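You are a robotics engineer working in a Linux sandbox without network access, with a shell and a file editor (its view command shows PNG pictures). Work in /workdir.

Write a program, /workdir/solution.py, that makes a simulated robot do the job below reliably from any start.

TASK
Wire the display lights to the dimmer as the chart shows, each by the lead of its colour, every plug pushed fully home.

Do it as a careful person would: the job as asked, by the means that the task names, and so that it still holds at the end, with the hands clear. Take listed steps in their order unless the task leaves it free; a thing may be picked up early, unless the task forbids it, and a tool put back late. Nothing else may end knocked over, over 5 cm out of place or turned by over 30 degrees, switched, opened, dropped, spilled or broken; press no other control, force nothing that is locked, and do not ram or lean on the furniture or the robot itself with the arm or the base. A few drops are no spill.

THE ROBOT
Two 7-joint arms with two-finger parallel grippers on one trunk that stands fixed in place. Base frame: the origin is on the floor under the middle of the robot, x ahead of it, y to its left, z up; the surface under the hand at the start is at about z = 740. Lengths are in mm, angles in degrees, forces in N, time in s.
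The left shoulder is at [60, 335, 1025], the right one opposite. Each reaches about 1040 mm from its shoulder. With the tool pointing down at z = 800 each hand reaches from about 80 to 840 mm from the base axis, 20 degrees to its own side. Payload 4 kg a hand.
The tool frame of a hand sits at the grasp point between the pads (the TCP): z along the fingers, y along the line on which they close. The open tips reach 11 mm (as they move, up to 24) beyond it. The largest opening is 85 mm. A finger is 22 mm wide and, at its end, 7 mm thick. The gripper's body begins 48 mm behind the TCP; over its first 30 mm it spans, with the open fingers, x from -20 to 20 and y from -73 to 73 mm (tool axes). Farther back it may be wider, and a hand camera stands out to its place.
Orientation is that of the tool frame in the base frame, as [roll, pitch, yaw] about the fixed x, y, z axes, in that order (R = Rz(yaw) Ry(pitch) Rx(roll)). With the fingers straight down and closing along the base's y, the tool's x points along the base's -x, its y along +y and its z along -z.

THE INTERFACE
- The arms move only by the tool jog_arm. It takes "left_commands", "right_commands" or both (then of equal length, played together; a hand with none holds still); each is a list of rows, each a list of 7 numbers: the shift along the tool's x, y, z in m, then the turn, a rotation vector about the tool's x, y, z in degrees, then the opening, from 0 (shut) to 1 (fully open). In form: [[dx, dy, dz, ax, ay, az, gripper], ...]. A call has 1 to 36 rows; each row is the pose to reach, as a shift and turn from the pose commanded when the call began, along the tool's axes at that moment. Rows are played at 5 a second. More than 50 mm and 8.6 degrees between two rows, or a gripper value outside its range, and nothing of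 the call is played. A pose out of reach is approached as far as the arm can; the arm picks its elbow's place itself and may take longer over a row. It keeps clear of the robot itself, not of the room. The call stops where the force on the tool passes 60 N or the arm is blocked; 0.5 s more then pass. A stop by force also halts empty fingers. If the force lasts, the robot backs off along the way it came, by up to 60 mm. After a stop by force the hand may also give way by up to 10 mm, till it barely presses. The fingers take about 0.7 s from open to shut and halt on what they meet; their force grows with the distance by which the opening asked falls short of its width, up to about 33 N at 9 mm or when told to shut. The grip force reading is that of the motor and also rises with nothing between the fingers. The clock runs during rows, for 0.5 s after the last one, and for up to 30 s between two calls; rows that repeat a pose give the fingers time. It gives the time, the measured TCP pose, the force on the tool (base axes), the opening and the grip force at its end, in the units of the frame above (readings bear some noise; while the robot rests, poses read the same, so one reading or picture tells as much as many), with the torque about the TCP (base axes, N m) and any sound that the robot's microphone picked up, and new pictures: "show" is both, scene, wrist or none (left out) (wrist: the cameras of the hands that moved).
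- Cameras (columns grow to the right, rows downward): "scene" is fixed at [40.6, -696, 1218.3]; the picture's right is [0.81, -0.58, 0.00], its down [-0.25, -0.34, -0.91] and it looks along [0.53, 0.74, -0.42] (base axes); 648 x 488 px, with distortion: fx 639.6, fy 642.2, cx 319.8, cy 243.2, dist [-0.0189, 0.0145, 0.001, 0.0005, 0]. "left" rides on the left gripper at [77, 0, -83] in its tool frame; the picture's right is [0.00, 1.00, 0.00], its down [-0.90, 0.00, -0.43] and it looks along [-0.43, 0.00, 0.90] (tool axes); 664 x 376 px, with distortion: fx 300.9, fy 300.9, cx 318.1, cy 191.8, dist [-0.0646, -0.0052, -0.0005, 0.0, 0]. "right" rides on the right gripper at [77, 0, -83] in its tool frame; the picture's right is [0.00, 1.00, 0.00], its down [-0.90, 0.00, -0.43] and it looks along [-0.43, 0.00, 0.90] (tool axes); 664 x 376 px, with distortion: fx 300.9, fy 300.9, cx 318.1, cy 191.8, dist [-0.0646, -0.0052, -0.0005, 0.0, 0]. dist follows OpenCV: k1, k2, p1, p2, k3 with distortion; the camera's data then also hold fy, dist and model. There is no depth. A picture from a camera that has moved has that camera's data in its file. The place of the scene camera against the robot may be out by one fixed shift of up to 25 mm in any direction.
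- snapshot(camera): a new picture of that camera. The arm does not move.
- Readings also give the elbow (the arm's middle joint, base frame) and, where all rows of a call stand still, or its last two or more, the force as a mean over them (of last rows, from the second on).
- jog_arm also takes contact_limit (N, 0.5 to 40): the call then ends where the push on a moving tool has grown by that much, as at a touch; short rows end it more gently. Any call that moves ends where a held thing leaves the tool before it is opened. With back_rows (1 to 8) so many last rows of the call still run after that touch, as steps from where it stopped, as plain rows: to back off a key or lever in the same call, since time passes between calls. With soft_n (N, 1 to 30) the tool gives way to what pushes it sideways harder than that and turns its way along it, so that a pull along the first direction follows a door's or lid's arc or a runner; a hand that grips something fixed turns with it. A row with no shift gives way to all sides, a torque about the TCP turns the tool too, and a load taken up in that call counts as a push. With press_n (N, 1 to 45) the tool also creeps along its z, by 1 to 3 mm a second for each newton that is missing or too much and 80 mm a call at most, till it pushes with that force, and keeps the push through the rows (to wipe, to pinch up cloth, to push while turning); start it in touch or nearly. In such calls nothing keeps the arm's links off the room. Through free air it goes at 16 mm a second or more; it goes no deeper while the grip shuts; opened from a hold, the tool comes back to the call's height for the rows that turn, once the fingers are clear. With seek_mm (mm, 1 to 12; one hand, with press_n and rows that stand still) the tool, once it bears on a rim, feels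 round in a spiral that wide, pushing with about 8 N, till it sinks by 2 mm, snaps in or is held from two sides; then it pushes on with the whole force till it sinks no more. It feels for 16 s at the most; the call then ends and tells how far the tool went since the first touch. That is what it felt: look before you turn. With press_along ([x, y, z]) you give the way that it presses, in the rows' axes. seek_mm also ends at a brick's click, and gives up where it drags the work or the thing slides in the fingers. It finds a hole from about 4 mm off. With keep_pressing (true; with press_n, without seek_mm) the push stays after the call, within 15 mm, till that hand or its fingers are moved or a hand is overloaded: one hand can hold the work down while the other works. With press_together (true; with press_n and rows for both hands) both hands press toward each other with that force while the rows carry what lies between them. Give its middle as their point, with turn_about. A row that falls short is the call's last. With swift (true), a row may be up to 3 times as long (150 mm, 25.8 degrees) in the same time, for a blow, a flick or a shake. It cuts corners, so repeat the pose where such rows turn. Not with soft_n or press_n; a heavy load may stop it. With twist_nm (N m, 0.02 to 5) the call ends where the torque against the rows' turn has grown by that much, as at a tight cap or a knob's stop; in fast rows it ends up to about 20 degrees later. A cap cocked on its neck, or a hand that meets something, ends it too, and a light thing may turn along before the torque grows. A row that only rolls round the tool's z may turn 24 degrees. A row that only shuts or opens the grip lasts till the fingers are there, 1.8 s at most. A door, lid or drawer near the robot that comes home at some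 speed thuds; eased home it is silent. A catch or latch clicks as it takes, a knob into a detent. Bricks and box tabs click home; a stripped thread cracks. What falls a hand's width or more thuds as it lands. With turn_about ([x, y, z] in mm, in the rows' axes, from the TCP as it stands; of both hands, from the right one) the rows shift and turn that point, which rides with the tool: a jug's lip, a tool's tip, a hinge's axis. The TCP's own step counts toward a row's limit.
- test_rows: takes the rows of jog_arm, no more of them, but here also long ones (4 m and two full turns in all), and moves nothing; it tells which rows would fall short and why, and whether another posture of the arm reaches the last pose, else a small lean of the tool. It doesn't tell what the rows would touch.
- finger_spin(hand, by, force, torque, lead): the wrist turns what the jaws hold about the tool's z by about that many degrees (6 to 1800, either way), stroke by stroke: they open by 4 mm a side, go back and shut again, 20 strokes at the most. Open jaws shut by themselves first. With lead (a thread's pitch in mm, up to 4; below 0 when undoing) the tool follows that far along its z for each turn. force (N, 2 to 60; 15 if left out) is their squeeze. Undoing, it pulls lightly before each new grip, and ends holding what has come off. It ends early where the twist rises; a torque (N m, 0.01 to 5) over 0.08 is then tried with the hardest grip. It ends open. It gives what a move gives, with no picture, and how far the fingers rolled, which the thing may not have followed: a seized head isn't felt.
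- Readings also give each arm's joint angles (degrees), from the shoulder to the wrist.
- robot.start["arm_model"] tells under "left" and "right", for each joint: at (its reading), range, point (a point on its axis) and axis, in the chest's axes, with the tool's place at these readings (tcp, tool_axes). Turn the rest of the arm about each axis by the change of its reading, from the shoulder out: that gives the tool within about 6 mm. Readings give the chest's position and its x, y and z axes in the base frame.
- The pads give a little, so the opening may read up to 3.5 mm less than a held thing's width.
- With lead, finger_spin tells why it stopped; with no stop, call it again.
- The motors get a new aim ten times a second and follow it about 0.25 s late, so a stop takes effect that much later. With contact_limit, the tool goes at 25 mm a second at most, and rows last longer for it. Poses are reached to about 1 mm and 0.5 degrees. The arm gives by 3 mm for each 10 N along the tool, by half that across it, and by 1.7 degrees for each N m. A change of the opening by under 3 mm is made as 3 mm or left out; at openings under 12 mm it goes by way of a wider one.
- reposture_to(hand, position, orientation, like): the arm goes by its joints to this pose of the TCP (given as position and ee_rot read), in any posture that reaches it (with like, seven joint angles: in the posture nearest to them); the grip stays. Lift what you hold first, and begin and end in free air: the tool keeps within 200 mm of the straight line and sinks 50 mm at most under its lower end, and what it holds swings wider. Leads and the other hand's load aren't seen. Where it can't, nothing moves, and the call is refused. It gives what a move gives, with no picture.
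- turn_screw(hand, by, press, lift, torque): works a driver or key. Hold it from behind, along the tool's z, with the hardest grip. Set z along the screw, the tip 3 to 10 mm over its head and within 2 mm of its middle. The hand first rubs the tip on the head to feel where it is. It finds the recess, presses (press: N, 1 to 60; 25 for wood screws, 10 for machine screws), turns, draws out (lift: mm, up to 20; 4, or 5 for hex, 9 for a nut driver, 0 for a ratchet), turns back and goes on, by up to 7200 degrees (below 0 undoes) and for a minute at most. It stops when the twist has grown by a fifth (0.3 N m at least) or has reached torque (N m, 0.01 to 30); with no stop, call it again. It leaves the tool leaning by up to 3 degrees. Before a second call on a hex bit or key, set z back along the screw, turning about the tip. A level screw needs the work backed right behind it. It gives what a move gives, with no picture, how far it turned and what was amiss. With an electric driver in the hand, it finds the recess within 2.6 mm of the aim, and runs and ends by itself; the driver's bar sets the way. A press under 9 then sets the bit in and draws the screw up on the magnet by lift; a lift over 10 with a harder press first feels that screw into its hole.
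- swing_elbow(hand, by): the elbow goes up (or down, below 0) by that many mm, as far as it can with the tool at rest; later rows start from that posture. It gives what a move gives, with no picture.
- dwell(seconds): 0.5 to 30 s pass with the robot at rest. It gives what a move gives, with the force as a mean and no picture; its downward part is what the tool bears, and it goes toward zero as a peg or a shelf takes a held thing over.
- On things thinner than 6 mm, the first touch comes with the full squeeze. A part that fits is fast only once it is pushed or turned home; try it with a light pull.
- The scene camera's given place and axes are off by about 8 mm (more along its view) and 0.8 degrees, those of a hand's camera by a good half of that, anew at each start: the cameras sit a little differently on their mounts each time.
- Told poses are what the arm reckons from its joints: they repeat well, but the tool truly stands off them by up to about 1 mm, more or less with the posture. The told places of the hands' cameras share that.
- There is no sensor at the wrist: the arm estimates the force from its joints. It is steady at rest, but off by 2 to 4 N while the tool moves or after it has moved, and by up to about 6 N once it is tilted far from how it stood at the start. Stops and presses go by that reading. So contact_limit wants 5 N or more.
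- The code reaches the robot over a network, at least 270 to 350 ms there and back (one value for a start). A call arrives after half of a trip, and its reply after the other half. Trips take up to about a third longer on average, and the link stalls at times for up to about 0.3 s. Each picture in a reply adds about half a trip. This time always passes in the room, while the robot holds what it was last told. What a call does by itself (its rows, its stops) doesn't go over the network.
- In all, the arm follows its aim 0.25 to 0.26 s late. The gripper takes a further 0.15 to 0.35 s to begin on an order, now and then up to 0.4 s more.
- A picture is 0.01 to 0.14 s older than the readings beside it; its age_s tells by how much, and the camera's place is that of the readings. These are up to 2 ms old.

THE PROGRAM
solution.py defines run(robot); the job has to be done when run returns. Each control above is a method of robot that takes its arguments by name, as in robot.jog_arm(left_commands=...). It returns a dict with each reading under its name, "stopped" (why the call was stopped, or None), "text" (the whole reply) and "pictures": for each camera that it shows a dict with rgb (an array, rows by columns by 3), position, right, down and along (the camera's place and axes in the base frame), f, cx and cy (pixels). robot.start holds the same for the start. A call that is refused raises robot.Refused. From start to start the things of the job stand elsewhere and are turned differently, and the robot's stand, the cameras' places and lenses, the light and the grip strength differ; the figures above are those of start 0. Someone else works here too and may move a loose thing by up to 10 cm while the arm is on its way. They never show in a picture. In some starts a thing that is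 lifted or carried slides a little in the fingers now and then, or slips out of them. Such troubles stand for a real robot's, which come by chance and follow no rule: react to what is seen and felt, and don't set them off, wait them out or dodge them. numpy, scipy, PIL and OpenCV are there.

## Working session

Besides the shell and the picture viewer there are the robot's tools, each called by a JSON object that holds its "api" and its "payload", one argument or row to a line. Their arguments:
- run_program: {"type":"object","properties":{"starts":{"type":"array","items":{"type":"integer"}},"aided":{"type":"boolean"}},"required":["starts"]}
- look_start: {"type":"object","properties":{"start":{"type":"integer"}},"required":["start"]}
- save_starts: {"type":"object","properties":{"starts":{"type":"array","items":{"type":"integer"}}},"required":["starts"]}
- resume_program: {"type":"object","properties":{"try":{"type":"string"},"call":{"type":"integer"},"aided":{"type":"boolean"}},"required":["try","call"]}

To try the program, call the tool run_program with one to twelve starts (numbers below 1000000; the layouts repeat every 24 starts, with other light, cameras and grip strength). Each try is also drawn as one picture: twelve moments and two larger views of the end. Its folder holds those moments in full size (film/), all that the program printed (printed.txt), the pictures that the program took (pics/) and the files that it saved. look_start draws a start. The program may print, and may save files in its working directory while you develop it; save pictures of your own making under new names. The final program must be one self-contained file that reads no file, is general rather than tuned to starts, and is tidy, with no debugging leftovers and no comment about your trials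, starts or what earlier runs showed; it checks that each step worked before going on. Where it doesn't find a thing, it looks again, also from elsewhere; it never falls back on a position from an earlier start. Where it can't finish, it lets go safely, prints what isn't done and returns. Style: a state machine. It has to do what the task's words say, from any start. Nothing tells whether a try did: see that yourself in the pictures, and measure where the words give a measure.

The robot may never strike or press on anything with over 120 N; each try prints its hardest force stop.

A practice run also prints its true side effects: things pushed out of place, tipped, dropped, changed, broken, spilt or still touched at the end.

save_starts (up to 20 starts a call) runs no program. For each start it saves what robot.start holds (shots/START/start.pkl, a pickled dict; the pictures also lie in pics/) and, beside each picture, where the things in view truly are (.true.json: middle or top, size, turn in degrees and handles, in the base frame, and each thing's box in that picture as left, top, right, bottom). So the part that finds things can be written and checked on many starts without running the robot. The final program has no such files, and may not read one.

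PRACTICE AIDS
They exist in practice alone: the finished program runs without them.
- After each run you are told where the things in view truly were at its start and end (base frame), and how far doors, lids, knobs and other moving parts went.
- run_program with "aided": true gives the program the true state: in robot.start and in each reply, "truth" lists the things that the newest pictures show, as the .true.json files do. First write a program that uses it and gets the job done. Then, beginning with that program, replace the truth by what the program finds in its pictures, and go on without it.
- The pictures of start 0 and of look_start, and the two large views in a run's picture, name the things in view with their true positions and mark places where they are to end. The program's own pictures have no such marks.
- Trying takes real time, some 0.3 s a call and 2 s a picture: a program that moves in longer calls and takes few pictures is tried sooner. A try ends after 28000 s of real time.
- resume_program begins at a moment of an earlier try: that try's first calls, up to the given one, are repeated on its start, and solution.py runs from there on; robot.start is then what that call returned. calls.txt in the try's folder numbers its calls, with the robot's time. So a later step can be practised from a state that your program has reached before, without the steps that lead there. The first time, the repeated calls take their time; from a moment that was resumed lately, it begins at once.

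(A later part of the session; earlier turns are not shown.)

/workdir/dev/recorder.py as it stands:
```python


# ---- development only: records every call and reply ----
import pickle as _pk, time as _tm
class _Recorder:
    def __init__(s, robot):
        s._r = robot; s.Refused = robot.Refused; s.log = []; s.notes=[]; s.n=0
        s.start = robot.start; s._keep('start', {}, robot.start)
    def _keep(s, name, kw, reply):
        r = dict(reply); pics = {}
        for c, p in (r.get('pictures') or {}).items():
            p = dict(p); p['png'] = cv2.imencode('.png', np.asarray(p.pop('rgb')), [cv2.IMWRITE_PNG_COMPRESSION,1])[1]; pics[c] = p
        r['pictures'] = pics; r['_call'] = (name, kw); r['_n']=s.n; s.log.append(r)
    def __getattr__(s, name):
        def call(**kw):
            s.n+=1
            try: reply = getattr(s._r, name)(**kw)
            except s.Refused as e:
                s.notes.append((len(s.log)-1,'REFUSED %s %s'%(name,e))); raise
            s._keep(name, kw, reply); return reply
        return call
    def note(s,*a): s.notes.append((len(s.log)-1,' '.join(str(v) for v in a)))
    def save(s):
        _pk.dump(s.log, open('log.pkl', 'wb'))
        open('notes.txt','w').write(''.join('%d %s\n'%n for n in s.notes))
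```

View /workdir/view/a.png

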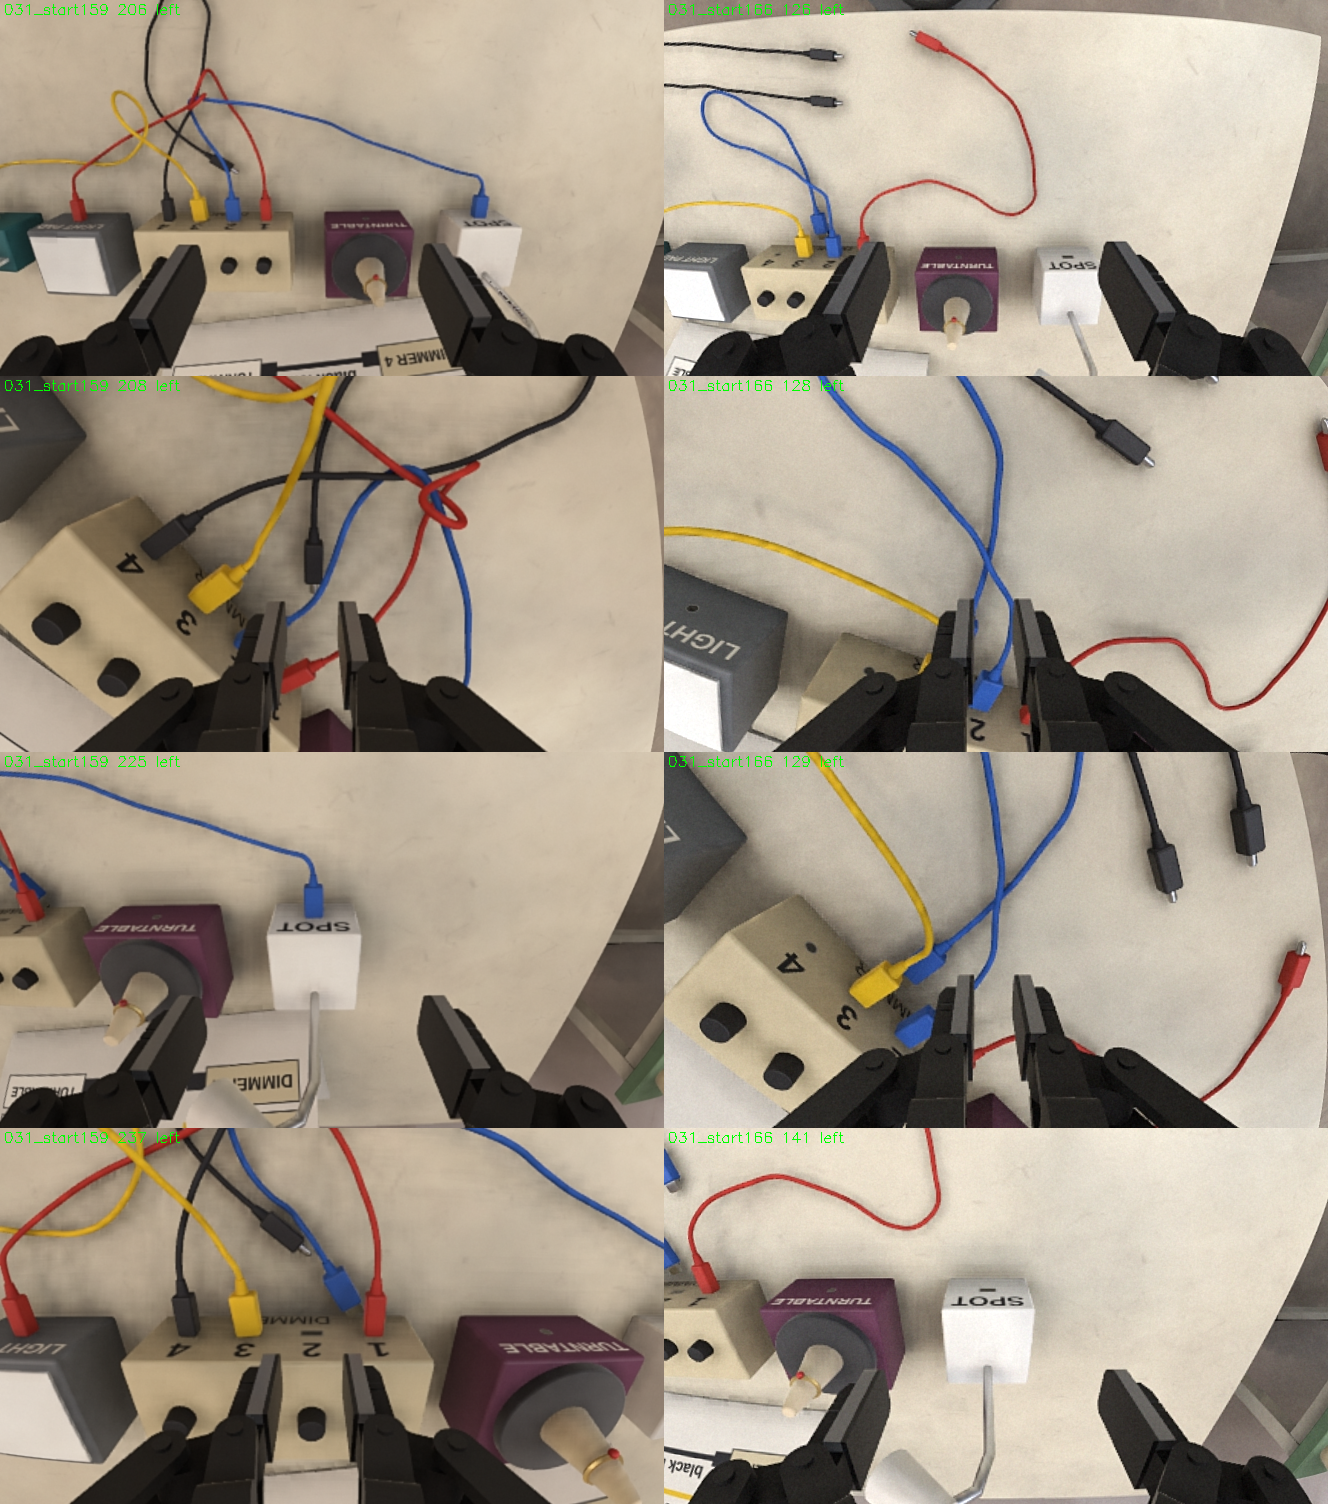

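```bash
cd /workdir; ls; wc -l src/*.py; cat tools/mk.sh; cat tools/final.py; cat dev/main.py
```

```text
dev
old
pics
runs
shots
solution.py
src
start0
tools
view
   162 src/10_geometry.py
   114 src/20_pictures.py
   177 src/30_row.py
    76 src/35_chart.py
   343 src/40_plugs.py
   237 src/50_planning.py
   115 src/60_arms.py
   685 src/70_job.py
  1909 total
#!/bin/sh
cd /workdir && cat src/*.py dev/recorder.py ${1:-dev/main.py} > solution.py && python -m py_compile solution.py && rm -rf __pycache__
# builds the clean solution.py (no notes)
import glob,re,py_compile,sys
s=''.join(open(f).read() for f in sorted(glob.glob('/workdir/src/*.py')))
s=re.sub(r'    def note\(self, \*words\):\n.*\n\n','',s)
s=re.sub(r'(?m)^ *self\.note\(.*\n','',s)
s=s.rstrip('\n')+'\n'
out=sys.argv[1] if len(sys.argv)>1 else '/workdir/solution.py'
open(out,'w').write(s); compile(s,out,'exec')
assert 'note' not in s
print(len(s.split('\n')),'lines')

class DevJob(Job):
    def survey(self):
        if self.arms.reply['time']>1400 and not all(s.filled for s in self.sockets): return self.finish
        return super().survey()
def run(robot):
    robot=_Recorder(robot); job=DevJob(robot)
    try: job.run()
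    finally:
        print({k:v for k,v in job.tries.items() if k in ('survey','haul','comb','hand_over','lay_down','give_up_grasp','withdraw','inspect','reseat')})
        robot.save(); _pk.dump(((job.row.p,job.row.R) if job.row else None,{h:(m.p,m.R) for h,m in job.arms.mounts.items()},[(s.kind,s.along) for s in job.sockets]),open('cal2.pkl','wb'))
```

```bash
cd /workdir; cat src/70_job.py | sed -n 1,420p
```

```text
# ---------------------------------------------------------------------------
# The job, as a state machine: each state is a method that returns the next.
# ---------------------------------------------------------------------------

TRAVEL_HEIGHT = TABLE + 225.0       # of an empty hand's TCP: above all that stands in the row
HOVER = 70.0                        # of the last look before a grasp, above it
SEATED = 14.0                       # from the row's front to the middle of a plug that is home
RUN_UP, ENTERED = 17.0, 6.0         # from home: where a push begins, and where the tip is surely in the socket
TOUCH, SNAG = 8.0, 14.0             # forces at which the fingers have met something, and a carried lead is caught
EMPTY = 0.6                         # shut fingers that read less than this hold nothing
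PUSHES = (28.0, 40.0)
LEVELLING = ((21.0, 45.0), (21.0, 20.0))       # the pitch and roll that a hand makes up for: at best, and with less room
HAULS = ((SNAG, ((0, 25), (0, 50), (0, 72), (60, 45), (62, 10))),     # force, and angles sideways and upward
         (22.0, ((25, 20), (50, 25), (62, 35), (62, 10))))
SPAN = 385.0                        # between its plugs, a lead hangs just clear of the table
SOCKET_VIEWS = ((400, 0, 22), (280, 0, 22), (150, 0, 22), (130, -32, 18), (60, 32, 18), (10, 0, 10))  # aside, yaw, lean
SURVEYS = ((195, 215), (140, 120), (240, 165), (130, 290), (180, 150))   # cameras: back from the row, and to each side
MOST_ROUNDS = 48


@dataclass(eq=False)
class Move:
    """What is to be done with one plug, and the socket that it is meant for."""
    grasp: Grasp
    socket: Socket
    purpose: Purpose
    held: Pose = None               # the plug, in the tool's axes
    width: float = 0.0              # of what the fingers shut on
    tilt: Tilt = Tilt()             # with which the plug lay, and so sits in the fingers
    askew: bool = False             # the plug has turned out not to sit true in the fingers
    place: Pose = None              # at which the plug is to be laid down

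    @property
    def hand(self):
        return self.grasp.hand

    def tool_for(self, plug_pose):
        return plug_pose @ self.held.inverse()

    def levelling(self, plug_pose):
        """The same, with the tool turned to make up for the plug's tilt. A round tip goes in at any roll."""
        tilt = self.tilt if self.grasp.piece.width > PLUG_HEIGHT else replace(self.tilt, roll=0.0)
        return self.tool_for(plug_pose @ tilt.pose.inverse())


class Job:
    def __init__(self, robot):
        self.arms = Arms(robot)
        self.row, self.depth, self.row_views, self.sockets, self.wiring = None, 0.0, [], [], {}
        self.sights, self.pieces, self.buried, self.move = [], [], Counter(), None
        self.doubtful, self.to_reseat, self.presses = {}, [], Counter()
        self.tries, self.failed_grasps, self.used_places, self.on_edge = Counter(), [], [], {}

    def note(self, *words):
        getattr(self.arms.robot, "note", lambda *a: None)(*words)

    def run(self):
        state = self.take_posture
        while state:
            self.tries[state.__name__] += 1
            self.note("STATE", state.__name__)
            state = state()

    # ----- getting to know the room -----

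    def take_posture(self):
        self.arms.move(**{hand: [self.free_places(hand)[0]] for hand in HANDS})
        return self.locate_row if all(self.assume(hand, Posture.INWARD) for hand in HANDS) else self.finish

    def locate_row(self):
        x, y, lean = [(360, 190, 12), (300, 250, 10), (440, 160, 15)][self.tries["locate_row"] - 1]
        self.arms.move(look=True, **{hand: [camera_over([x, SIDE[hand] * y, 1150], 0, lean)] for hand in HANDS})
        self.arms.mounts.update({hand: level_pose(np.zeros(3), 0.0) for hand in HANDS})
        self.row, self.row_views, self.tries["measure_sockets"] = find_row(self.arms.views.values()), [], 0
        if self.row:
            return self.measure_sockets
        return self.locate_row if self.tries["locate_row"] < 3 else self.finish

    def measure_sockets(self):
        again = self.tries["measure_sockets"] - 1
        distance, drop = 215 + 25 * again, 42 - 3 * again
        for hand in HANDS:
            side = SIDE[hand]
            self.park(OTHER[hand])
            for along, yaw, lean in SOCKET_VIEWS:
                aim = self.row.apply([0.0, side * (along + 45 * again), SOCKET_HEIGHT])
                yaw = self.row.yaw + side * yaw
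                sight = turn("z", yaw) @ turn("y", drop + (22 - lean) * 0.8)[:, 0]
                self.row_views.append(self.look(hand, aim - distance * sight, yaw, lean))
        self.row, self.sockets = measure_row(self.row, self.row_views, self.arms.mounts)
        self.note("row", self.row.p.round(1), round(self.row.yaw, 2), [(s.kind[0], round(float(s.along), 1), len(s.sightings)) for s in self.sockets])
        if len(self.sockets) == 8:
            return self.read_chart
        if len(self.sockets) >= 4 and again < 2:
            return self.measure_sockets
        return self.locate_row if self.tries["locate_row"] < 3 else self.finish

    def read_chart(self):
        views = [("right", -80, -30, 450, 28), ("left", -80, 30, 450, 28), ("right", -40, -110, 400, 35),
                 ("left", -40, 110, 400, 35), ("right", -130, 0, 400, 38), ("left", -130, 0, 500, 22)]
        hand, ahead, aside, height, lean = views[self.tries["read_chart"] - 1]
        self.park(OTHER[hand])
        view = self.look(hand, self.row.apply([ahead, self.middle + aside, height]), self.row.yaw, lean)
        wiring, match = read_wiring(view, self.row, self.sockets)
        self.note("chart", round(match, 2), {c: [round(s.along - self.middle) for s in ss] for c, ss in wiring.items()})
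        if match > 0.8 - 0.03 * (self.tries["read_chart"] - 1):
            self.wiring = wiring
            return self.survey
        return self.read_chart if self.tries["read_chart"] < len(views) else self.finish

    # ----- one plug after the other -----

    def survey(self):
        """Looks over the table with both hands; from another place after each setback, or if a plug is missing."""
        if self.to_reseat:
            return self.reseat
        if self.tries["survey"] > MOST_ROUNDS:
            return self.finish
        if all(socket.filled for socket in self.sockets) or "pop" in self.arms.heard:
            return self.inspect
        if not all(self.assume(hand, Posture.INWARD) for hand in HANDS):
            return self.finish
        self.arms.openings.update(left=FULL_OPENING, right=FULL_OPENING)
        self.sights = []
        for again in (0, 1):
            back, apart = SURVEYS[(self.tries["setback"] + again) % len(SURVEYS)]
            spots = {hand: self.row.apply([-back, self.middle + SIDE[hand] * apart, 370.0]) for hand in HANDS}
            self.arms.move(look=True, **{hand: [within_reach(hand, camera_over(spot, self.row.yaw, -9))]
                                         for hand, spot in spots.items()})
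            self.depth = max(self.depth, table_depth(self.arms.views.values(), self.row))
            self.sights += [self.sight(hand) for hand in HANDS]
            self.find_leads()
            if sum(piece.is_plug for piece in self.pieces) == sum(not socket.filled for socket in self.sockets):
                break
        self.note("buried", dict(self.buried), len(self.sights))
        self.note("plugs", " ".join("%s %d,%d,%d %.2f%s" % (p.colour[:3], *p.pose.p[:2], p.pose.yaw, p.score, "!" * int(p.urgent)) for p in self.pieces if p.is_plug))
        return self.choose

    def choose(self):
        self.move = self.best_move(self.pieces)
        if self.move is None:
            self.tries["setback"] += 1
            return self.inspect
        self.tries["approach"] = self.tries["anew"] = 0
        self.presses.clear()
        return self.approach

    def approach(self):
        """Hovers over the piece and looks again: it may lie otherwise than it seemed, or have been moved."""
        arms, hand, piece = self.arms, self.move.hand, self.move.grasp.piece
        self.note("move", hand, piece.colour, piece.pose.p[:2].round(), round(piece.pose.yaw), "arc", piece.arc, "shift", (grasp := self.move.grasp).shift, "lean", grasp.lean, "roll", grasp.roll, grasp.posture.name[0], "about", grasp.about, "pin", grasp.pinched, "trod", grasp.trodden, "for", self.move.purpose.name, round(self.move.socket.along - self.middle))
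        if not self.hover():
            return self.give_up_grasp
        sight = self.sight(hand)
        if piece.is_plug:
            seen = [plug for plug in self.loose_plugs([sight], piece.colour)
                    if np.linalg.norm(plug.pose.p - piece.pose.p) < 30][:1]
            seen += [part for plug in seen for part in follow_cord([sight], plug, 100.0)[::2]]
        else:
            seen = sight.cord_near(piece)
        self.note("seen", len(seen), [(p.pose.p.round(1).tolist(), round(p.pose.yaw, 1), round(p.score, 2)) for p in seen[:1]])
        move = self.best_move(seen, planned=self.move)
        if move is None:
            return self.give_up_grasp
        self.move = move
        leeway = (24.0 if move.purpose in (Purpose.LAY, Purpose.COMB) else 12.0) * self.tries["approach"] ** 0.5
        if (move.hand == hand and move.grasp.posture is arms.posture(hand)
                and arms.is_at(hand, move.grasp.tool.shifted(UP * HOVER), leeway, leeway)):
            return self.gauge if move.purpose is Purpose.INSERT else self.descend
        return self.approach if self.tries["approach"] < 3 else self.give_up_grasp

    def gauge(self):
        """Looks at the plug from both sides as well, since its stiff cord can tip it up or roll it over."""
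        arms, move, hand, grasp = self.arms, self.move, self.move.hand, self.move.grasp
        here, views = arms.pose(hand), [grasp.piece.sight.view]
        for side in (1, -1):
            places = [here.nudged([0, side * aside, 0, 0, 0, 0]) for aside in (110, 80, 50)]
            places = [place for place in places if self.can_stand(grasp, place)]
            if places and arms.go(hand, places[0], look=True):
                views.append(arms.views[hand])
        arms.go(hand, here)
        tilt = tilt_of(grasp.piece, views)
        grasps = [replace(grasp, lean=lean) for lean in (grasp.lean, 10.0, 20.0, 0.0)]
        moves = [replace(move, grasp=each, held=each.held, tilt=tilt.at_most(*limits))
                 for limits in LEVELLING for each in grasps]
        self.move = next(filter(self.can_seat, moves), replace(move, purpose=Purpose.LAY, askew=True))
        self.note("gauged", len(views), grasp.piece.colour, grasp.piece.pose.p.round(2).tolist(), round(grasp.piece.pose.yaw, 2), tilt, self.move.tilt, self.move.grasp.lean, self.move.purpose.name)
        return self.descend

    def descend(self):
        """Lowers the fingers to both sides of the piece."""
        arms, move = self.arms, self.move
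        hand, grasp, tool = move.hand, move.grasp, move.grasp.tool
        arms.openings[hand] = grasp.opening
        arms.go(hand, tool.shifted(UP * 22))
        arms.feel(hand, tool, TOUCH, stride=4.5)
        self.note("grip", "arc", grasp.piece.arc, "shift", grasp.shift, "lean", grasp.lean, "roll", grasp.roll, "pin", grasp.pinched, "trod", grasp.trodden, "for", self.move.purpose.name, "short", round(arms.pose(hand).p[2] - tool.p[2], 1))
        if not arms.is_at(hand, tool, 4.5, 4.0):
            return self.give_up_grasp
        return self.comb if move.purpose is Purpose.COMB else self.grip

    def comb(self):
        """Draws the open fingers along a plug, which pushes off a cord that lies across it."""
        arms, hand, grasp = self.arms, self.move.hand, self.move.grasp
        start, stroke = arms.pose(hand), grasp.piece.pose.R[:, 0] * grasp.stroke
        arms.feel(hand, start.shifted(stroke), TOUCH, stride=5.0)
        eased = start.shifted(0.8 * (arms.pose(hand).p - start.p))
        arms.go(hand, eased, eased.shifted(UP * 35), stride=15.0)
        self.failed_grasps.append(grasp)
        return self.take_anew(replace(grasp, shift=GRIP_SHIFT, stroke=0.0))

    def grip(self):
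        """Shuts the fingers, and tells by their width what they hold."""
        arms, move = self.arms, self.move
        hand, grasp, piece = move.hand, move.grasp, move.grasp.piece
        move.held = grasp.held_at(arms.pose(hand).p[2])
        arms.set_opening(hand, 0.0)
        move.width = arms.width(hand)
        self.note("gripped", move.width)
        if not piece.is_plug:
            return (self.haul if piece.hangs else self.lift) if EMPTY < move.width < 6.0 else self.give_up_grasp
        flat, narrow = (abs(move.width - width) < 1.3 for width in (piece.width, PLUG_HEIGHT))
        if move.purpose is Purpose.PRESS:
            move.socket.filled = move.width > CORD_WIDTH + 3
            return self.push if flat else self.give_up_grasp
        self.on_edge[piece.colour] = [piece.pose] if narrow and not flat else []
        if (flat or narrow) and piece.on_edge == flat:
            arms.set_opening(hand, grasp.opening)
            arms.go(hand, arms.pose(hand).shifted(UP * 35), stride=15.0)
            return self.take_anew(grasp)
        if not self.is_aslant():
            move.tilt = move.tilt.unrolled()
        if not (flat or narrow or move.tilt.roll):
            if not (self.is_aslant() and piece.width > PLUG_HEIGHT and grasp.pinched < PINCH):
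                return self.give_up_grasp
            move.purpose, move.askew = Purpose.LAY, not grasp.roll
        return self.ease_off if grasp.roll else self.lift

    def ease_off(self):
        """Moves a plug off the row, but not past its lead's other plug: crossed ends would twist the lead."""
        arms, move = self.arms, self.move
        move.place = next(filter(self.has_room, places_beside(move.grasp.piece, self.sights)), None)
        if move.place is None:
            return self.lift
        arms.go(move.hand, arms.pose(move.hand).shifted(UP * 15), stride=8.0)
        return self.lay_down

    def give_up_grasp(self):
        self.note("give up", self.arms.reply["stopped"])
        self.failed_grasps.append(self.move.grasp)
        self.tries["setback"] += 1
        self.let_go()
        self.retreat(OTHER[self.move.hand])
        return self.survey

    def haul(self):
        """Draws a hanging plug onto the table: its cord is raised over the lead's other plug and laid to one side."""
        arms, hand, grasp = self.arms, self.move.hand, self.move.grasp
        start, seat = arms.pose(hand), self.seated(self.wiring[grasp.piece.colour])[0]
        radius = 0.85 * np.linalg.norm(grasp.point - seat.p)
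        self.note("haul", round(radius))
        force, route = HAULS[(self.tries["haul"] - 1) % len(HAULS)]
        way = [seat.apply(radius * turn("z", 180.0 - SIDE[hand] * swing) @ turn("y", -rise)[:, 0])
               for swing, rise in route]
        self.failed_grasps.append(grasp)
        arms.tow(hand, *[within_reach(hand, start.shifted(point - grasp.point)) for point in way], force=force)
        arms.feel(hand, self.off_the_row(arms.pose(hand)).at_height(start.p[2] + 5.0), TOUCH, stride=5.0)
        return self.release

    def lift(self):
        """Draws the plug out from under whatever lies on its front, and raises it clear of the other leads."""
        arms, move = self.arms, self.move
        grasp, start, laying = move.grasp, arms.pose(move.hand), move.purpose is Purpose.LAY
        draw = 0.0 if grasp.shift > 0 else 35.0 if laying else 15.0
        drawn = start.shifted(UP * 5 - grasp.piece.pose.R[:, 0] * draw)
        if not self.is_clear(grasp, drawn):
            drawn = start.shifted(UP * 5)
        lifted = self.off_the_row(drawn.shifted(UP * ((38.0 if laying else CARRY_HEIGHT) - 11.0)))
        if arms.tow(move.hand, drawn, lifted, force=SNAG) and self.is_holding() and not laying:
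            return self.carry if move.purpose is Purpose.INSERT else self.hand_over
        return self.lay_down

    def hand_over(self):
        """The hands meet at a right angle about the plug, so that the second one gets it by its narrow sides."""
        arms, move, taker = self.arms, self.move, self.move.grasp.taker
        meeting = self.row @ level_pose([-140.0, self.row.local(np.zeros(3))[1], 200.0], 0.0)
        given, taken = (meeting.nudged([0, 0, 0, -45.0 * SIDE[hand], 0, 0]) for hand in (move.hand, taker.hand))
        offered = move.tool_for(given.nudged([0, 0, (PLUG_HEIGHT - taker.piece.width) / 2, 0, 0, 0]))
        if not (arms.tow(move.hand, offered, force=SNAG) and self.is_holding() and arms.is_at(move.hand, offered)):
            return self.lay_down
        passed = Move(taker, move.socket, Purpose.INSERT, taker.held, taker.piece.width)
        tool = passed.tool_for(taken)
        arms.openings[taker.hand] = taker.opening
        arms.go(taker.hand, tool.nudged([0, 0, -120, 0, 0, 0]), tool.nudged([0, 0, -30, 0, 0, 0]), look=True)
        arms.feel(taker.hand, tool, TOUCH, stride=4.5)
        self.note("met", tool.step_to(arms.pose(taker.hand)).round(1), offered.step_to(arms.pose(move.hand)).round(1), arms.reply["stopped"], arms.joints("left"), arms.joints("right"))
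        if arms.is_at(taker.hand, tool):
            arms.set_opening(taker.hand, 0.0)
        self.note("taken", arms.width(taker.hand))
        self.move, spare = (passed, move) if abs(arms.width(taker.hand) - passed.width) < 1.3 else (move, passed)
        arms.set_opening(spare.hand, spare.grasp.opening)
        arms.go(spare.hand, arms.pose(spare.hand).nudged([0, 0, -120, 0, 0, 0]), stride=20.0)
        self.park(spare.hand)
        arms.go(self.move.hand, self.move.tool_for(meeting))
        return self.carry if self.move is passed and self.is_holding() else self.lay_down

    def carry(self):
        """Takes the plug to its socket.

        A lead whose other end is home is raised, so that it sweeps nothing along, unless another one holds it down.
        """
        arms, hand, arrived = self.arms, self.move.hand, False
        goal = self.drawn_up(self.tool_at(0.0))
        for anchor in self.seated(self.wiring[self.move.grasp.piece.colour]):
            bend = (anchor.p + self.seat(self.move.socket).p) / 2 - self.row.R[:, 0] * 200.0
            over = self.off_the_row(arms.pose(hand)), Pose(bend, goal.R)
            wide = within_reach(hand, goal.shifted(-self.row.R[:, 0] * 120.0))
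            arrived = arms.tow(hand, *[self.aloft(hand, pose, anchor) for pose in over], wide, goal, force=SNAG)
        if not arrived and self.is_holding():
            arrived = arms.tow(hand, within_reach(hand, arms.pose(hand).at_height(goal.p[2])), goal, force=SNAG)
        return self.align if arrived and self.is_holding() else self.lay_down

    def align(self):
        """Brings the plug down in front of its socket."""
        arms, hand = self.arms, self.move.hand
        if arms.go(hand, self.tool_at(45.0).shifted(UP * 12), self.tool_at(RUN_UP + 1), stride=20.0):
            arms.go(hand, self.tool_at(RUN_UP))
        return self.push if self.is_holding() and arms.is_at(hand, self.tool_at(RUN_UP)) else self.withdraw

    def push(self):
        """Pushes the plug in until it snaps home; harder if it has entered but not snapped."""
        arms, hand = self.arms, self.move.hand
        arms.heard.discard("snap")
        for force in PUSHES:
            arms.feel(hand, self.tool_at(-force), force, stride=(self.gap() + force) / 20)
            self.note("pushed", force, "gap", round(self.gap(), 1), "off", self.row.R.T.dot(arms.pose(hand).p - self.tool_at(0).p).round(1), sorted(arms.heard), arms.reply["stopped"] and arms.reply["stopped"][:30], arms.reply[hand + "_force"])
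            if self.has_snapped() or self.gap() > ENTERED or not self.is_holding():
                break
        if self.has_snapped() or self.move.purpose is Purpose.PRESS:
            self.move.socket.filled = True
            return self.release
        in_line = np.abs(self.offset()[1:]).max() < 3.0 and self.gap() > -2.5
        return self.search if self.is_holding() and in_line else self.withdraw

    def search(self):
        """Backs off, and feels round for the socket's mouth with the plug's tip."""
        arms, move, hand = self.arms, self.move, self.move.hand
        arms.go(hand, self.tool_at(RUN_UP), stride=5.0)
        if not self.is_aslant():
            move.tilt = replace(move.tilt, roll=0.0)
        if not (arms.go(hand, self.tool_at(RUN_UP)) and self.is_holding()):
            return self.withdraw
        arms.feel(hand, self.tool_at(-5.0), 6.0, stride=2.0)
        arms.stay(hand, press_n=PUSHES[-1], press_along=(self.row.R[:, 0] @ arms.pose(hand).R).tolist(), seek_mm=5.0)
        self.note("sought", "gap", round(self.gap(), 1), "off", self.row.R.T.dot(arms.pose(hand).p - self.tool_at(0).p).round(1), sorted(arms.heard), arms.reply["stopped"], arms.reply[hand + "_force"])
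        self.move.socket.filled = self.has_snapped()
        return self.release if self.move.socket.filled else self.withdraw

    def withdraw(self):
        """Takes the plug away from its socket, to be laid level: a tip that rode up has forced the hand down."""
        arms, move = self.arms, self.move
        if self.gap() < RUN_UP - 5.0:
            pitch = np.clip(-3.5 * self.offset()[2], -20.0, 30.0)
            move.held = move.held.nudged([0, 0, -abs(pitch) / 7, 0, -pitch, 0])
        move.askew = any(self.tries[hand, move.socket] for hand in HANDS)
        self.tries[move.hand, move.socket] += 1
        drawn = arms.pose(move.hand).shifted(-self.row.R[:, 0] * 30)
        arms.go(move.hand, drawn, stride=5.0)
        if self.is_holding():
            arms.tow(move.hand, self.drawn_up(drawn), force=SNAG)
        return self.lay_down

    def lay_down(self):
        """Lays the plug on a clear part of the table, from where it will be taken anew."""
        arms, move = self.arms, self.move
        hand = move.hand
        if arms.width(hand) < EMPTY:
            self.note("lost", arms.width(hand), arms.reply["stopped"])
            return self.release
        self.note("lay", arms.width(hand), arms.reply["stopped"])
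        place = move.place or self.resting_place()
        self.note("place", place.p.round(), round(place.yaw))
        self.failed_grasps.append(move.grasp)
        self.used_places.append(place)
        tool = move.tool_for(place)
        self.on_edge[move.grasp.piece.colour] = [place] if move.grasp.piece.on_edge else []
        if not arms.tow(hand, tool.at_height(min(arms.pose(hand).p[2], tool.p[2] + 35.0)), force=SNAG):
            tool = arms.pose(hand).at_height(tool.p[2])
        arms.feel(hand, tool.shifted(UP * 0.5), TOUCH, stride=5.0)
        return self.release

    def release(self):
        arms, move = self.arms, self.move
        lost_at_socket = not self.is_holding() and self.gap() < 50.0
        if move.socket.filled:
            arms.set_opening(move.hand, move.grasp.opening)
            self.retreat(move.hand)
        else:
            self.let_go()
        return self.inspect if lost_at_socket else self.survey

    # ----- the end -----

    def inspect(self):
        """Looks at all sockets from above, for plugs that stand out, are missing, or are there unknown to it."""
        self.doubtful = {}
        self.arms.heard.discard("pop")
        for hand, sockets in zip(HANDS, (self.sockets[:4], self.sockets[:3:-1])):
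            self.park(OTHER[hand])
            self.arms.openings[hand] = FULL_OPENING
            for socket in sockets:
                view = self.look(hand, self.row.apply([-115.0, socket.along, 270.0]), self.row.yaw, 5.0)
                colour, width, seat = self.colour_of(socket), PLUG_WIDTH[socket.kind], self.seat(socket)
                out = standing_out(view, colour, width, seat)
                self.note("inspect", colour, socket.filled, out and round(out, 1))
                if (out is None or out > (0.0, 1.0, 2.5)[self.presses[socket]]) if socket.filled else out is not None:
                    pose = seat.nudged([-np.clip(out or 0.0, 0.0, 9.0), 0, 0, 0, 0, 0])
                    self.doubtful[socket] = Piece(colour, width, pose, 1.0, Sight(view, self.row, self.depth, []))
            self.retreat(hand)
        self.to_reseat = [socket for socket in self.doubtful if self.presses[socket] < 2]
```

```bash
cd /workdir; cat src/70_job.py | sed -n 420,700p
```

```text
        self.to_reseat = [socket for socket in self.doubtful if self.presses[socket] < 2]
        return self.finish if all(socket.filled for socket in self.sockets) and not self.to_reseat else self.survey

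    def reseat(self):
        """Takes hold of a doubtful plug in its socket, to push it once more or to feel that it isn't there."""
        socket = self.to_reseat.pop()
        self.presses[socket] += 1
        grasps = [Grasp(hand, self.doubtful[socket], GRIP_SHIFT, lean) for lean in (0.0, 10.0, 20.0) for hand in HANDS]
        grasp = max(grasps, key=lambda grasp: (grasp.is_in_reach, -grasp.lean, SIDE[grasp.hand] * grasp.point[1]))
        self.move = Move(grasp, socket, Purpose.PRESS)
        return self.descend if self.hover() else self.give_up_grasp

    def finish(self):
        for hand in HANDS:
            self.park(hand)
        if not self.wiring:
            print("Not done: no lead is plugged in, as the sockets and the chart could not be made out.")
        for colour, sockets in self.wiring.items():
            for socket, name in zip(sockets, ("the dimmer", "its light")):
                if not socket.filled:
                    print(f"Not done: the {colour} lead is not plugged into {name}.")
                elif socket in self.doubtful:
                    print(f"Not sure: the {colour} lead was pushed into {name}, but does not look fully home.")

    # ----- sockets -----

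    @property
    def middle(self):
        return np.mean([socket.along for socket in self.sockets])

    def colour_of(self, socket):
        return next(colour for colour, sockets in self.wiring.items() if socket in sockets)

    def seat(self, socket):
        """The pose of a plug that is home in this socket."""
        return self.row @ level_pose([-SEATED, socket.along, SOCKET_HEIGHT], 0.0)

    def seated(self, sockets):
        return [self.seat(socket) for socket in sockets if socket.filled]

    # ----- the hands -----

    def look(self, hand, position, yaw, lean):
        self.arms.go(hand, within_reach(hand, camera_over(position, yaw, lean)), look=True)
        return self.arms.views[hand]

    def sight(self, hand):
        return Sight(self.arms.views[hand], self.row, self.depth, self.seated(self.sockets))

    def is_clear(self, grasp, tool):
        return gripper_is_clear(tool, grasp.opening, self.row, self.seated(self.sockets))

    def can_stand(self, grasp, tool):
        """Whether the hand that makes this grasp has the reach and the room for this pose."""
        return in_reach(grasp.hand, grasp.posture, tool) and self.is_clear(grasp, tool)

    def raised(self, hand, pose):
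        return within_reach(hand, pose.at_height(max(pose.p[2], TRAVEL_HEIGHT)))

    def retreat(self, hand):
        """Draws a hand back along its fingers and up to the height at which it travels."""
        here = self.arms.pose(hand)
        if here.p[2] < TRAVEL_HEIGHT - 5:
            drawn = here.nudged([0, 0, -30, 0, 0, 0])
            self.arms.go(hand, drawn, self.raised(hand, Pose(drawn.p, tool_axes(tool_yaw(here)))))

    def let_go(self):
        """Spreads the fingers as they rise from among the leads, so that nothing wedges between them."""
        arms, hand, seated = self.arms, self.move.hand, self.seated(self.sockets)
        for rise in (25.0, 45.0, 55.0):
            here = arms.pose(hand)
            if here.p[2] > TABLE + 140.0:
                break
            roomy = [wide for wide in (70.0, 45.0) if gripper_is_clear(here, wide, self.row, seated)]
            opening = max(roomy, default=self.move.grasp.opening)
            if opening > arms.openings[hand]:
                arms.set_opening(hand, opening)
            if not arms.go(hand, within_reach(hand, here.nudged([0, 0, -rise, 0, 0, 0])), limit=TOUCH):
                self.note("tangled", arms.reply[hand + "_force"])
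                arms.go(hand, self.off_the_row(arms.pose(hand).shifted(self.row.R[:, 0] * 30)), limit=TOUCH)
        self.retreat(hand)

    def park(self, hand):
        parking = Pose(np.array([330.0, SIDE[hand] * 440.0, 1030.0]), tool_axes(SIDE[hand] * 20.0))
        if not self.arms.is_at(hand, parking):
            self.retreat(hand)
            self.arms.go(hand, parking)

    def free_places(self, hand):
        places = ((420, 300, 1080, 0), (450, 335, 1120, 20), (400, 250, 1060, 30), (380, 380, 1100, 45))
        return [Pose(np.array([x, SIDE[hand] * y, z], float), tool_axes(SIDE[hand] * yaw)) for x, y, z, yaw in places]

    def assume(self, hand, posture):
        """Brings an arm into this posture, high over its own side of the table; tells whether it is in it."""
        for pose in self.free_places(hand):
            if not self.arms.is_in(hand, posture):
                self.retreat(hand)
                self.arms.go(hand, pose)
                self.arms.change_posture(hand, pose, posture)
        return self.arms.is_in(hand, posture)

    def hover(self):
        """Brings the hand over the planned grasp and takes a picture; tells whether it got there."""
        arms, hand, grasp = self.arms, self.move.hand, self.move.grasp
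        goal = grasp.tool.shifted(UP * HOVER)
        way = [goal]
        if not (arms.is_at(hand, goal, 40.0, 25.0) and arms.is_in(hand, grasp.posture)):
            self.park(OTHER[hand])
            if not self.assume(hand, grasp.posture):
                return False
            way = [self.raised(hand, arms.pose(hand)), self.raised(hand, goal), goal]
        arms.openings[hand] = grasp.opening
        return arms.go(hand, *way, look=True) and arms.is_at(hand, goal, 8.0, 5.0)

    def take_anew(self, grasp):
        """The state that looks again at a plug over which the hand still stands."""
        self.move, self.tries["approach"] = replace(self.move, grasp=grasp), 0
        self.tries["anew"] += 1
        return self.approach if self.tries["anew"] < 4 else self.give_up_grasp

    def aloft(self, hand, tool, anchor):
        """This pose of the tool, raised until the lead that it holds hangs between it and the lead's other plug."""
        rise = np.sqrt(max(SPAN ** 2 - np.sum((tool.p - anchor.p)[:2] ** 2), CARRY_HEIGHT ** 2))
        return within_reach(hand, tool.at_height(anchor.p[2] + rise))

    def off_the_row(self, tool):
        """This pose of the tool, drawn back from the row as far as is safe for turning."""
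        return tool.shifted(-self.row.R[:, 0] * max(self.row.local(tool.p)[0] + TURNING_ROOM, 0.0))

    def drawn_up(self, tool):
        """The pose in which a plug is carried, in front of the socket at which the tool has this pose."""
        return self.off_the_row(tool.shifted(UP * (CARRY_HEIGHT - SOCKET_HEIGHT)))

    # ----- the held plug -----

    def is_holding(self):
        least = min(self.move.width, self.move.grasp.piece.width) - 2.0
        return max(least, EMPTY) < self.arms.width(self.move.hand) < self.move.width + 2.0

    def is_aslant(self):
        """Whether the fingers hold the plug by two edges rather than by two sides."""
        return 0.5 < self.arms.width(self.move.hand) - self.move.grasp.piece.width < 5.0

    def tool_at(self, gap):
        """The tool's pose that has the held plug in line with its socket, this far from home."""
        return self.move.levelling(self.seat(self.move.socket).nudged([-gap, 0, 0, 0, 0, 0]))

    def offset(self):
        """From where the tool would be with its plug home to where it is, in the row's axes."""
        return (self.arms.pose(self.move.hand).p - self.tool_at(0.0).p) @ self.row.R

    def gap(self):
        return -self.offset()[0]

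    def has_snapped(self):
        return "snap" in self.arms.heard and self.gap() < 12.0

    def has_room(self, place):
        """Whether the hand can lay its plug at this place."""
        hand, grasp, tool = self.move.hand, self.move.grasp, self.move.tool_for(place)
        swing = facing(hand, grasp.posture, tool) - facing(hand, grasp.posture, self.arms.pose(hand))
        return abs(swing) < 140 and self.can_stand(grasp, tool)

    def can_seat(self, move):
        """Whether the hand has the reach and the room to take a plug, and to hold it level before its socket."""
        grasp, home = move.grasp, move.levelling(self.seat(move.socket))
        return (grasp.is_in_reach and in_reach(move.hand, grasp.posture, home) and self.is_clear(grasp, grasp.tool)
                and self.is_clear(grasp, home.shifted(-self.row.R[:, 0] * 28.0)))

    def resting_place(self):
        """The best place that the hand can lay its plug at, if possible one that leads straight to the socket."""
        move, piece = self.move, self.move.grasp.piece
        now, anchors = self.arms.pose(move.hand) @ move.held, self.seated(self.wiring[piece.colour])
        fallback = None
        for place in resting_places(now, piece, move.askew, self.sockets, self.sights, anchors, self.used_places):
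            from_row = -self.row.local(move.tool_for(place).p)[0]
            if TURNING_ROOM - 10.0 < from_row < self.depth - 70.0 and self.has_room(place):
                if is_handy(place, self.seat(move.socket), piece.on_edge):
                    return place
                fallback = fallback or place
        return fallback or level_pose([*now.p[:2], TABLE + PLUG_HEIGHT / 2], now.yaw)

    # ----- finding and choosing -----

    def loose_plugs(self, sights, colour):
        width = PLUG_WIDTH[self.wiring[colour][0].kind]
        margin = 55.0 if all(at_dimmer.filled for at_dimmer, _ in self.wiring.values()) else 100.0
        plugs = distinct(plug for sight in sights for plug in sight.plugs(colour, width))
        for plug in plugs:
            plug.on_edge = any(np.linalg.norm(plug.pose.p - pose.p) < 25 for pose in self.on_edge.get(colour, []))
            plug.urgent = plug.from_row < margin and abs(self.row.local(plug.pose.p)[1] - self.middle) < 130
        return plugs

    def find_leads(self):
        """Finds the loose plugs, the pieces of cord by which they can be fetched, and which lead lies under which."""
        sights, self.pieces, strands = self.sights, [], []
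        for colour, sockets in self.wiring.items():
            home = self.seated(sockets)
            if len(home) < 2:
                own = [[plug, *follow_cord(sights, plug, LEAD_LENGTH - 120.0 if home else LEAD_LENGTH / 2)]
                       for plug in self.loose_plugs(sights, colour)[:2 - len(home)]]
                self.pieces += [piece for strand in own for piece in strand[:1] + strand[1::2] if piece.arc < 180.0]
                self.pieces += [replace(piece, urgent=not own or own[0][0].urgent)
                                for seat in home for piece in far_end(sights, colour, seat)]
                strands += own
        self.buried = underpasses(sights, strands)

    def best_move(self, pieces, planned=None):
        """The cheapest move with any of these pieces that the gripper has room for."""
        moves = [Move(grasp, socket, grasp.purpose(self.seat(socket)))
                 for piece in pieces for grasp in grasps_of(piece) if grasp.is_in_reach
                 for socket in ([planned.socket] if planned else self.wiring[piece.colour]) if not socket.filled]
        delay = lru_cache(maxsize=None)(self.delay)
        moves.sort(key=lambda move: self.cost(move) + (self.detour(move, planned) if planned
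                                                       else delay(move.grasp.piece, move.socket)))
        return next((move for move in moves if all(self.is_clear(move.grasp, tool) for tool in move.grasp.ends)), None)

    def cost(self, move):
        failures = min(self.tries[move.hand, move.socket], 2)
        effort = {Purpose.LAY: 1.5, Purpose.COMB: 0.4}.get(move.purpose, 0.5 * failures)
        effort += 0.6 * (move.grasp.posture is not self.arms.posture(move.hand))
        return effort + move.grasp.awkwardness + sum(map(move.grasp.likeness, self.failed_grasps))

    def detour(self, move, planned):
        """The cost of changing a plan when the hand is already over the piece; it grows with each look."""
        swing = abs(wrap(tool_yaw(move.grasp.tool) - tool_yaw(planned.grasp.tool)))
        change = 0.5 * (move.hand != planned.hand) + 0.5 * (swing > 90)
        return change * self.tries["approach"] ** 2 + np.linalg.norm(move.grasp.point - planned.grasp.point) / 120

    def covered(self, piece, socket):
        """How many loose plugs of other leads this lead is likely to come to lie on, once it is in this socket."""
        way = [self.seat(socket).apply([-45.0, 0.0, 0.0]), piece.pose.p]
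        for anchor in self.seated(self.wiring[piece.colour]):
            aside = anchor.local(way[0])[1]
            way[1:] = anchor.apply([[-280.0 + abs(aside) / 4, 0.3 * aside, 0.0], [-125.0, 0.0, 0.0], [-45.0, 0.0, 0.0]])
        line = np.concatenate([np.linspace(start, end, 20) for start, end in zip(way, way[1:])])
        return sum(np.linalg.norm((line - other.pose.p)[:, :2], axis=1).min() < 28
                   for other in self.pieces if other.is_plug and other.colour != piece.colour)

    def is_just_laid(self, piece):
        """Whether this is the plug that the last move has laid ready."""
        return (self.move.purpose is Purpose.LAY and piece.is_plug
                and any(np.linalg.norm(piece.pose.p - place.p) < 45 for place in self.used_places[-1:]))

    def delay(self, piece, socket):
        """The order of work. All leads go to the dimmer first, so that none can be dragged off the table.

        Then leads that lie on top go before those under them, and plugs near the row before those farther off.
        Only a plug that hangs from the table or is about to be covered by the others does not wait.
        """
        sockets = self.wiring[piece.colour]
        plugs = [other for other in self.pieces if other.is_plug and other.colour == piece.colour]
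        distance = max((plug.from_row for plug in ([piece] if piece.is_plug else plugs)), default=200.0)
        buried = 1.5 * min(self.buried[piece.colour], 1) + 0.5 * min(self.buried[piece.colour], 3)
        begun = self.move is not None and self.move.socket is socket
        haste = 8.0 * (piece.hangs and not plugs) + piece.urgent * (10.0 if distance < 55 else 8.0)
        curls = piece.is_plug and len(plugs) == 2 and would_curl(piece, plugs, socket, sockets)
        if begun and self.is_just_laid(piece):
            haste, curls = 1.5 + 10.0 * self.move.grasp.piece.urgent, False
        return ((7.0 + buried if socket is sockets[1] else 0.4 * buried) + distance / 100
                + 0.8 * self.covered(piece, socket) + 1.0 * curls - 1.0 * begun - haste)


def run(robot):
    Job(robot).run()
```

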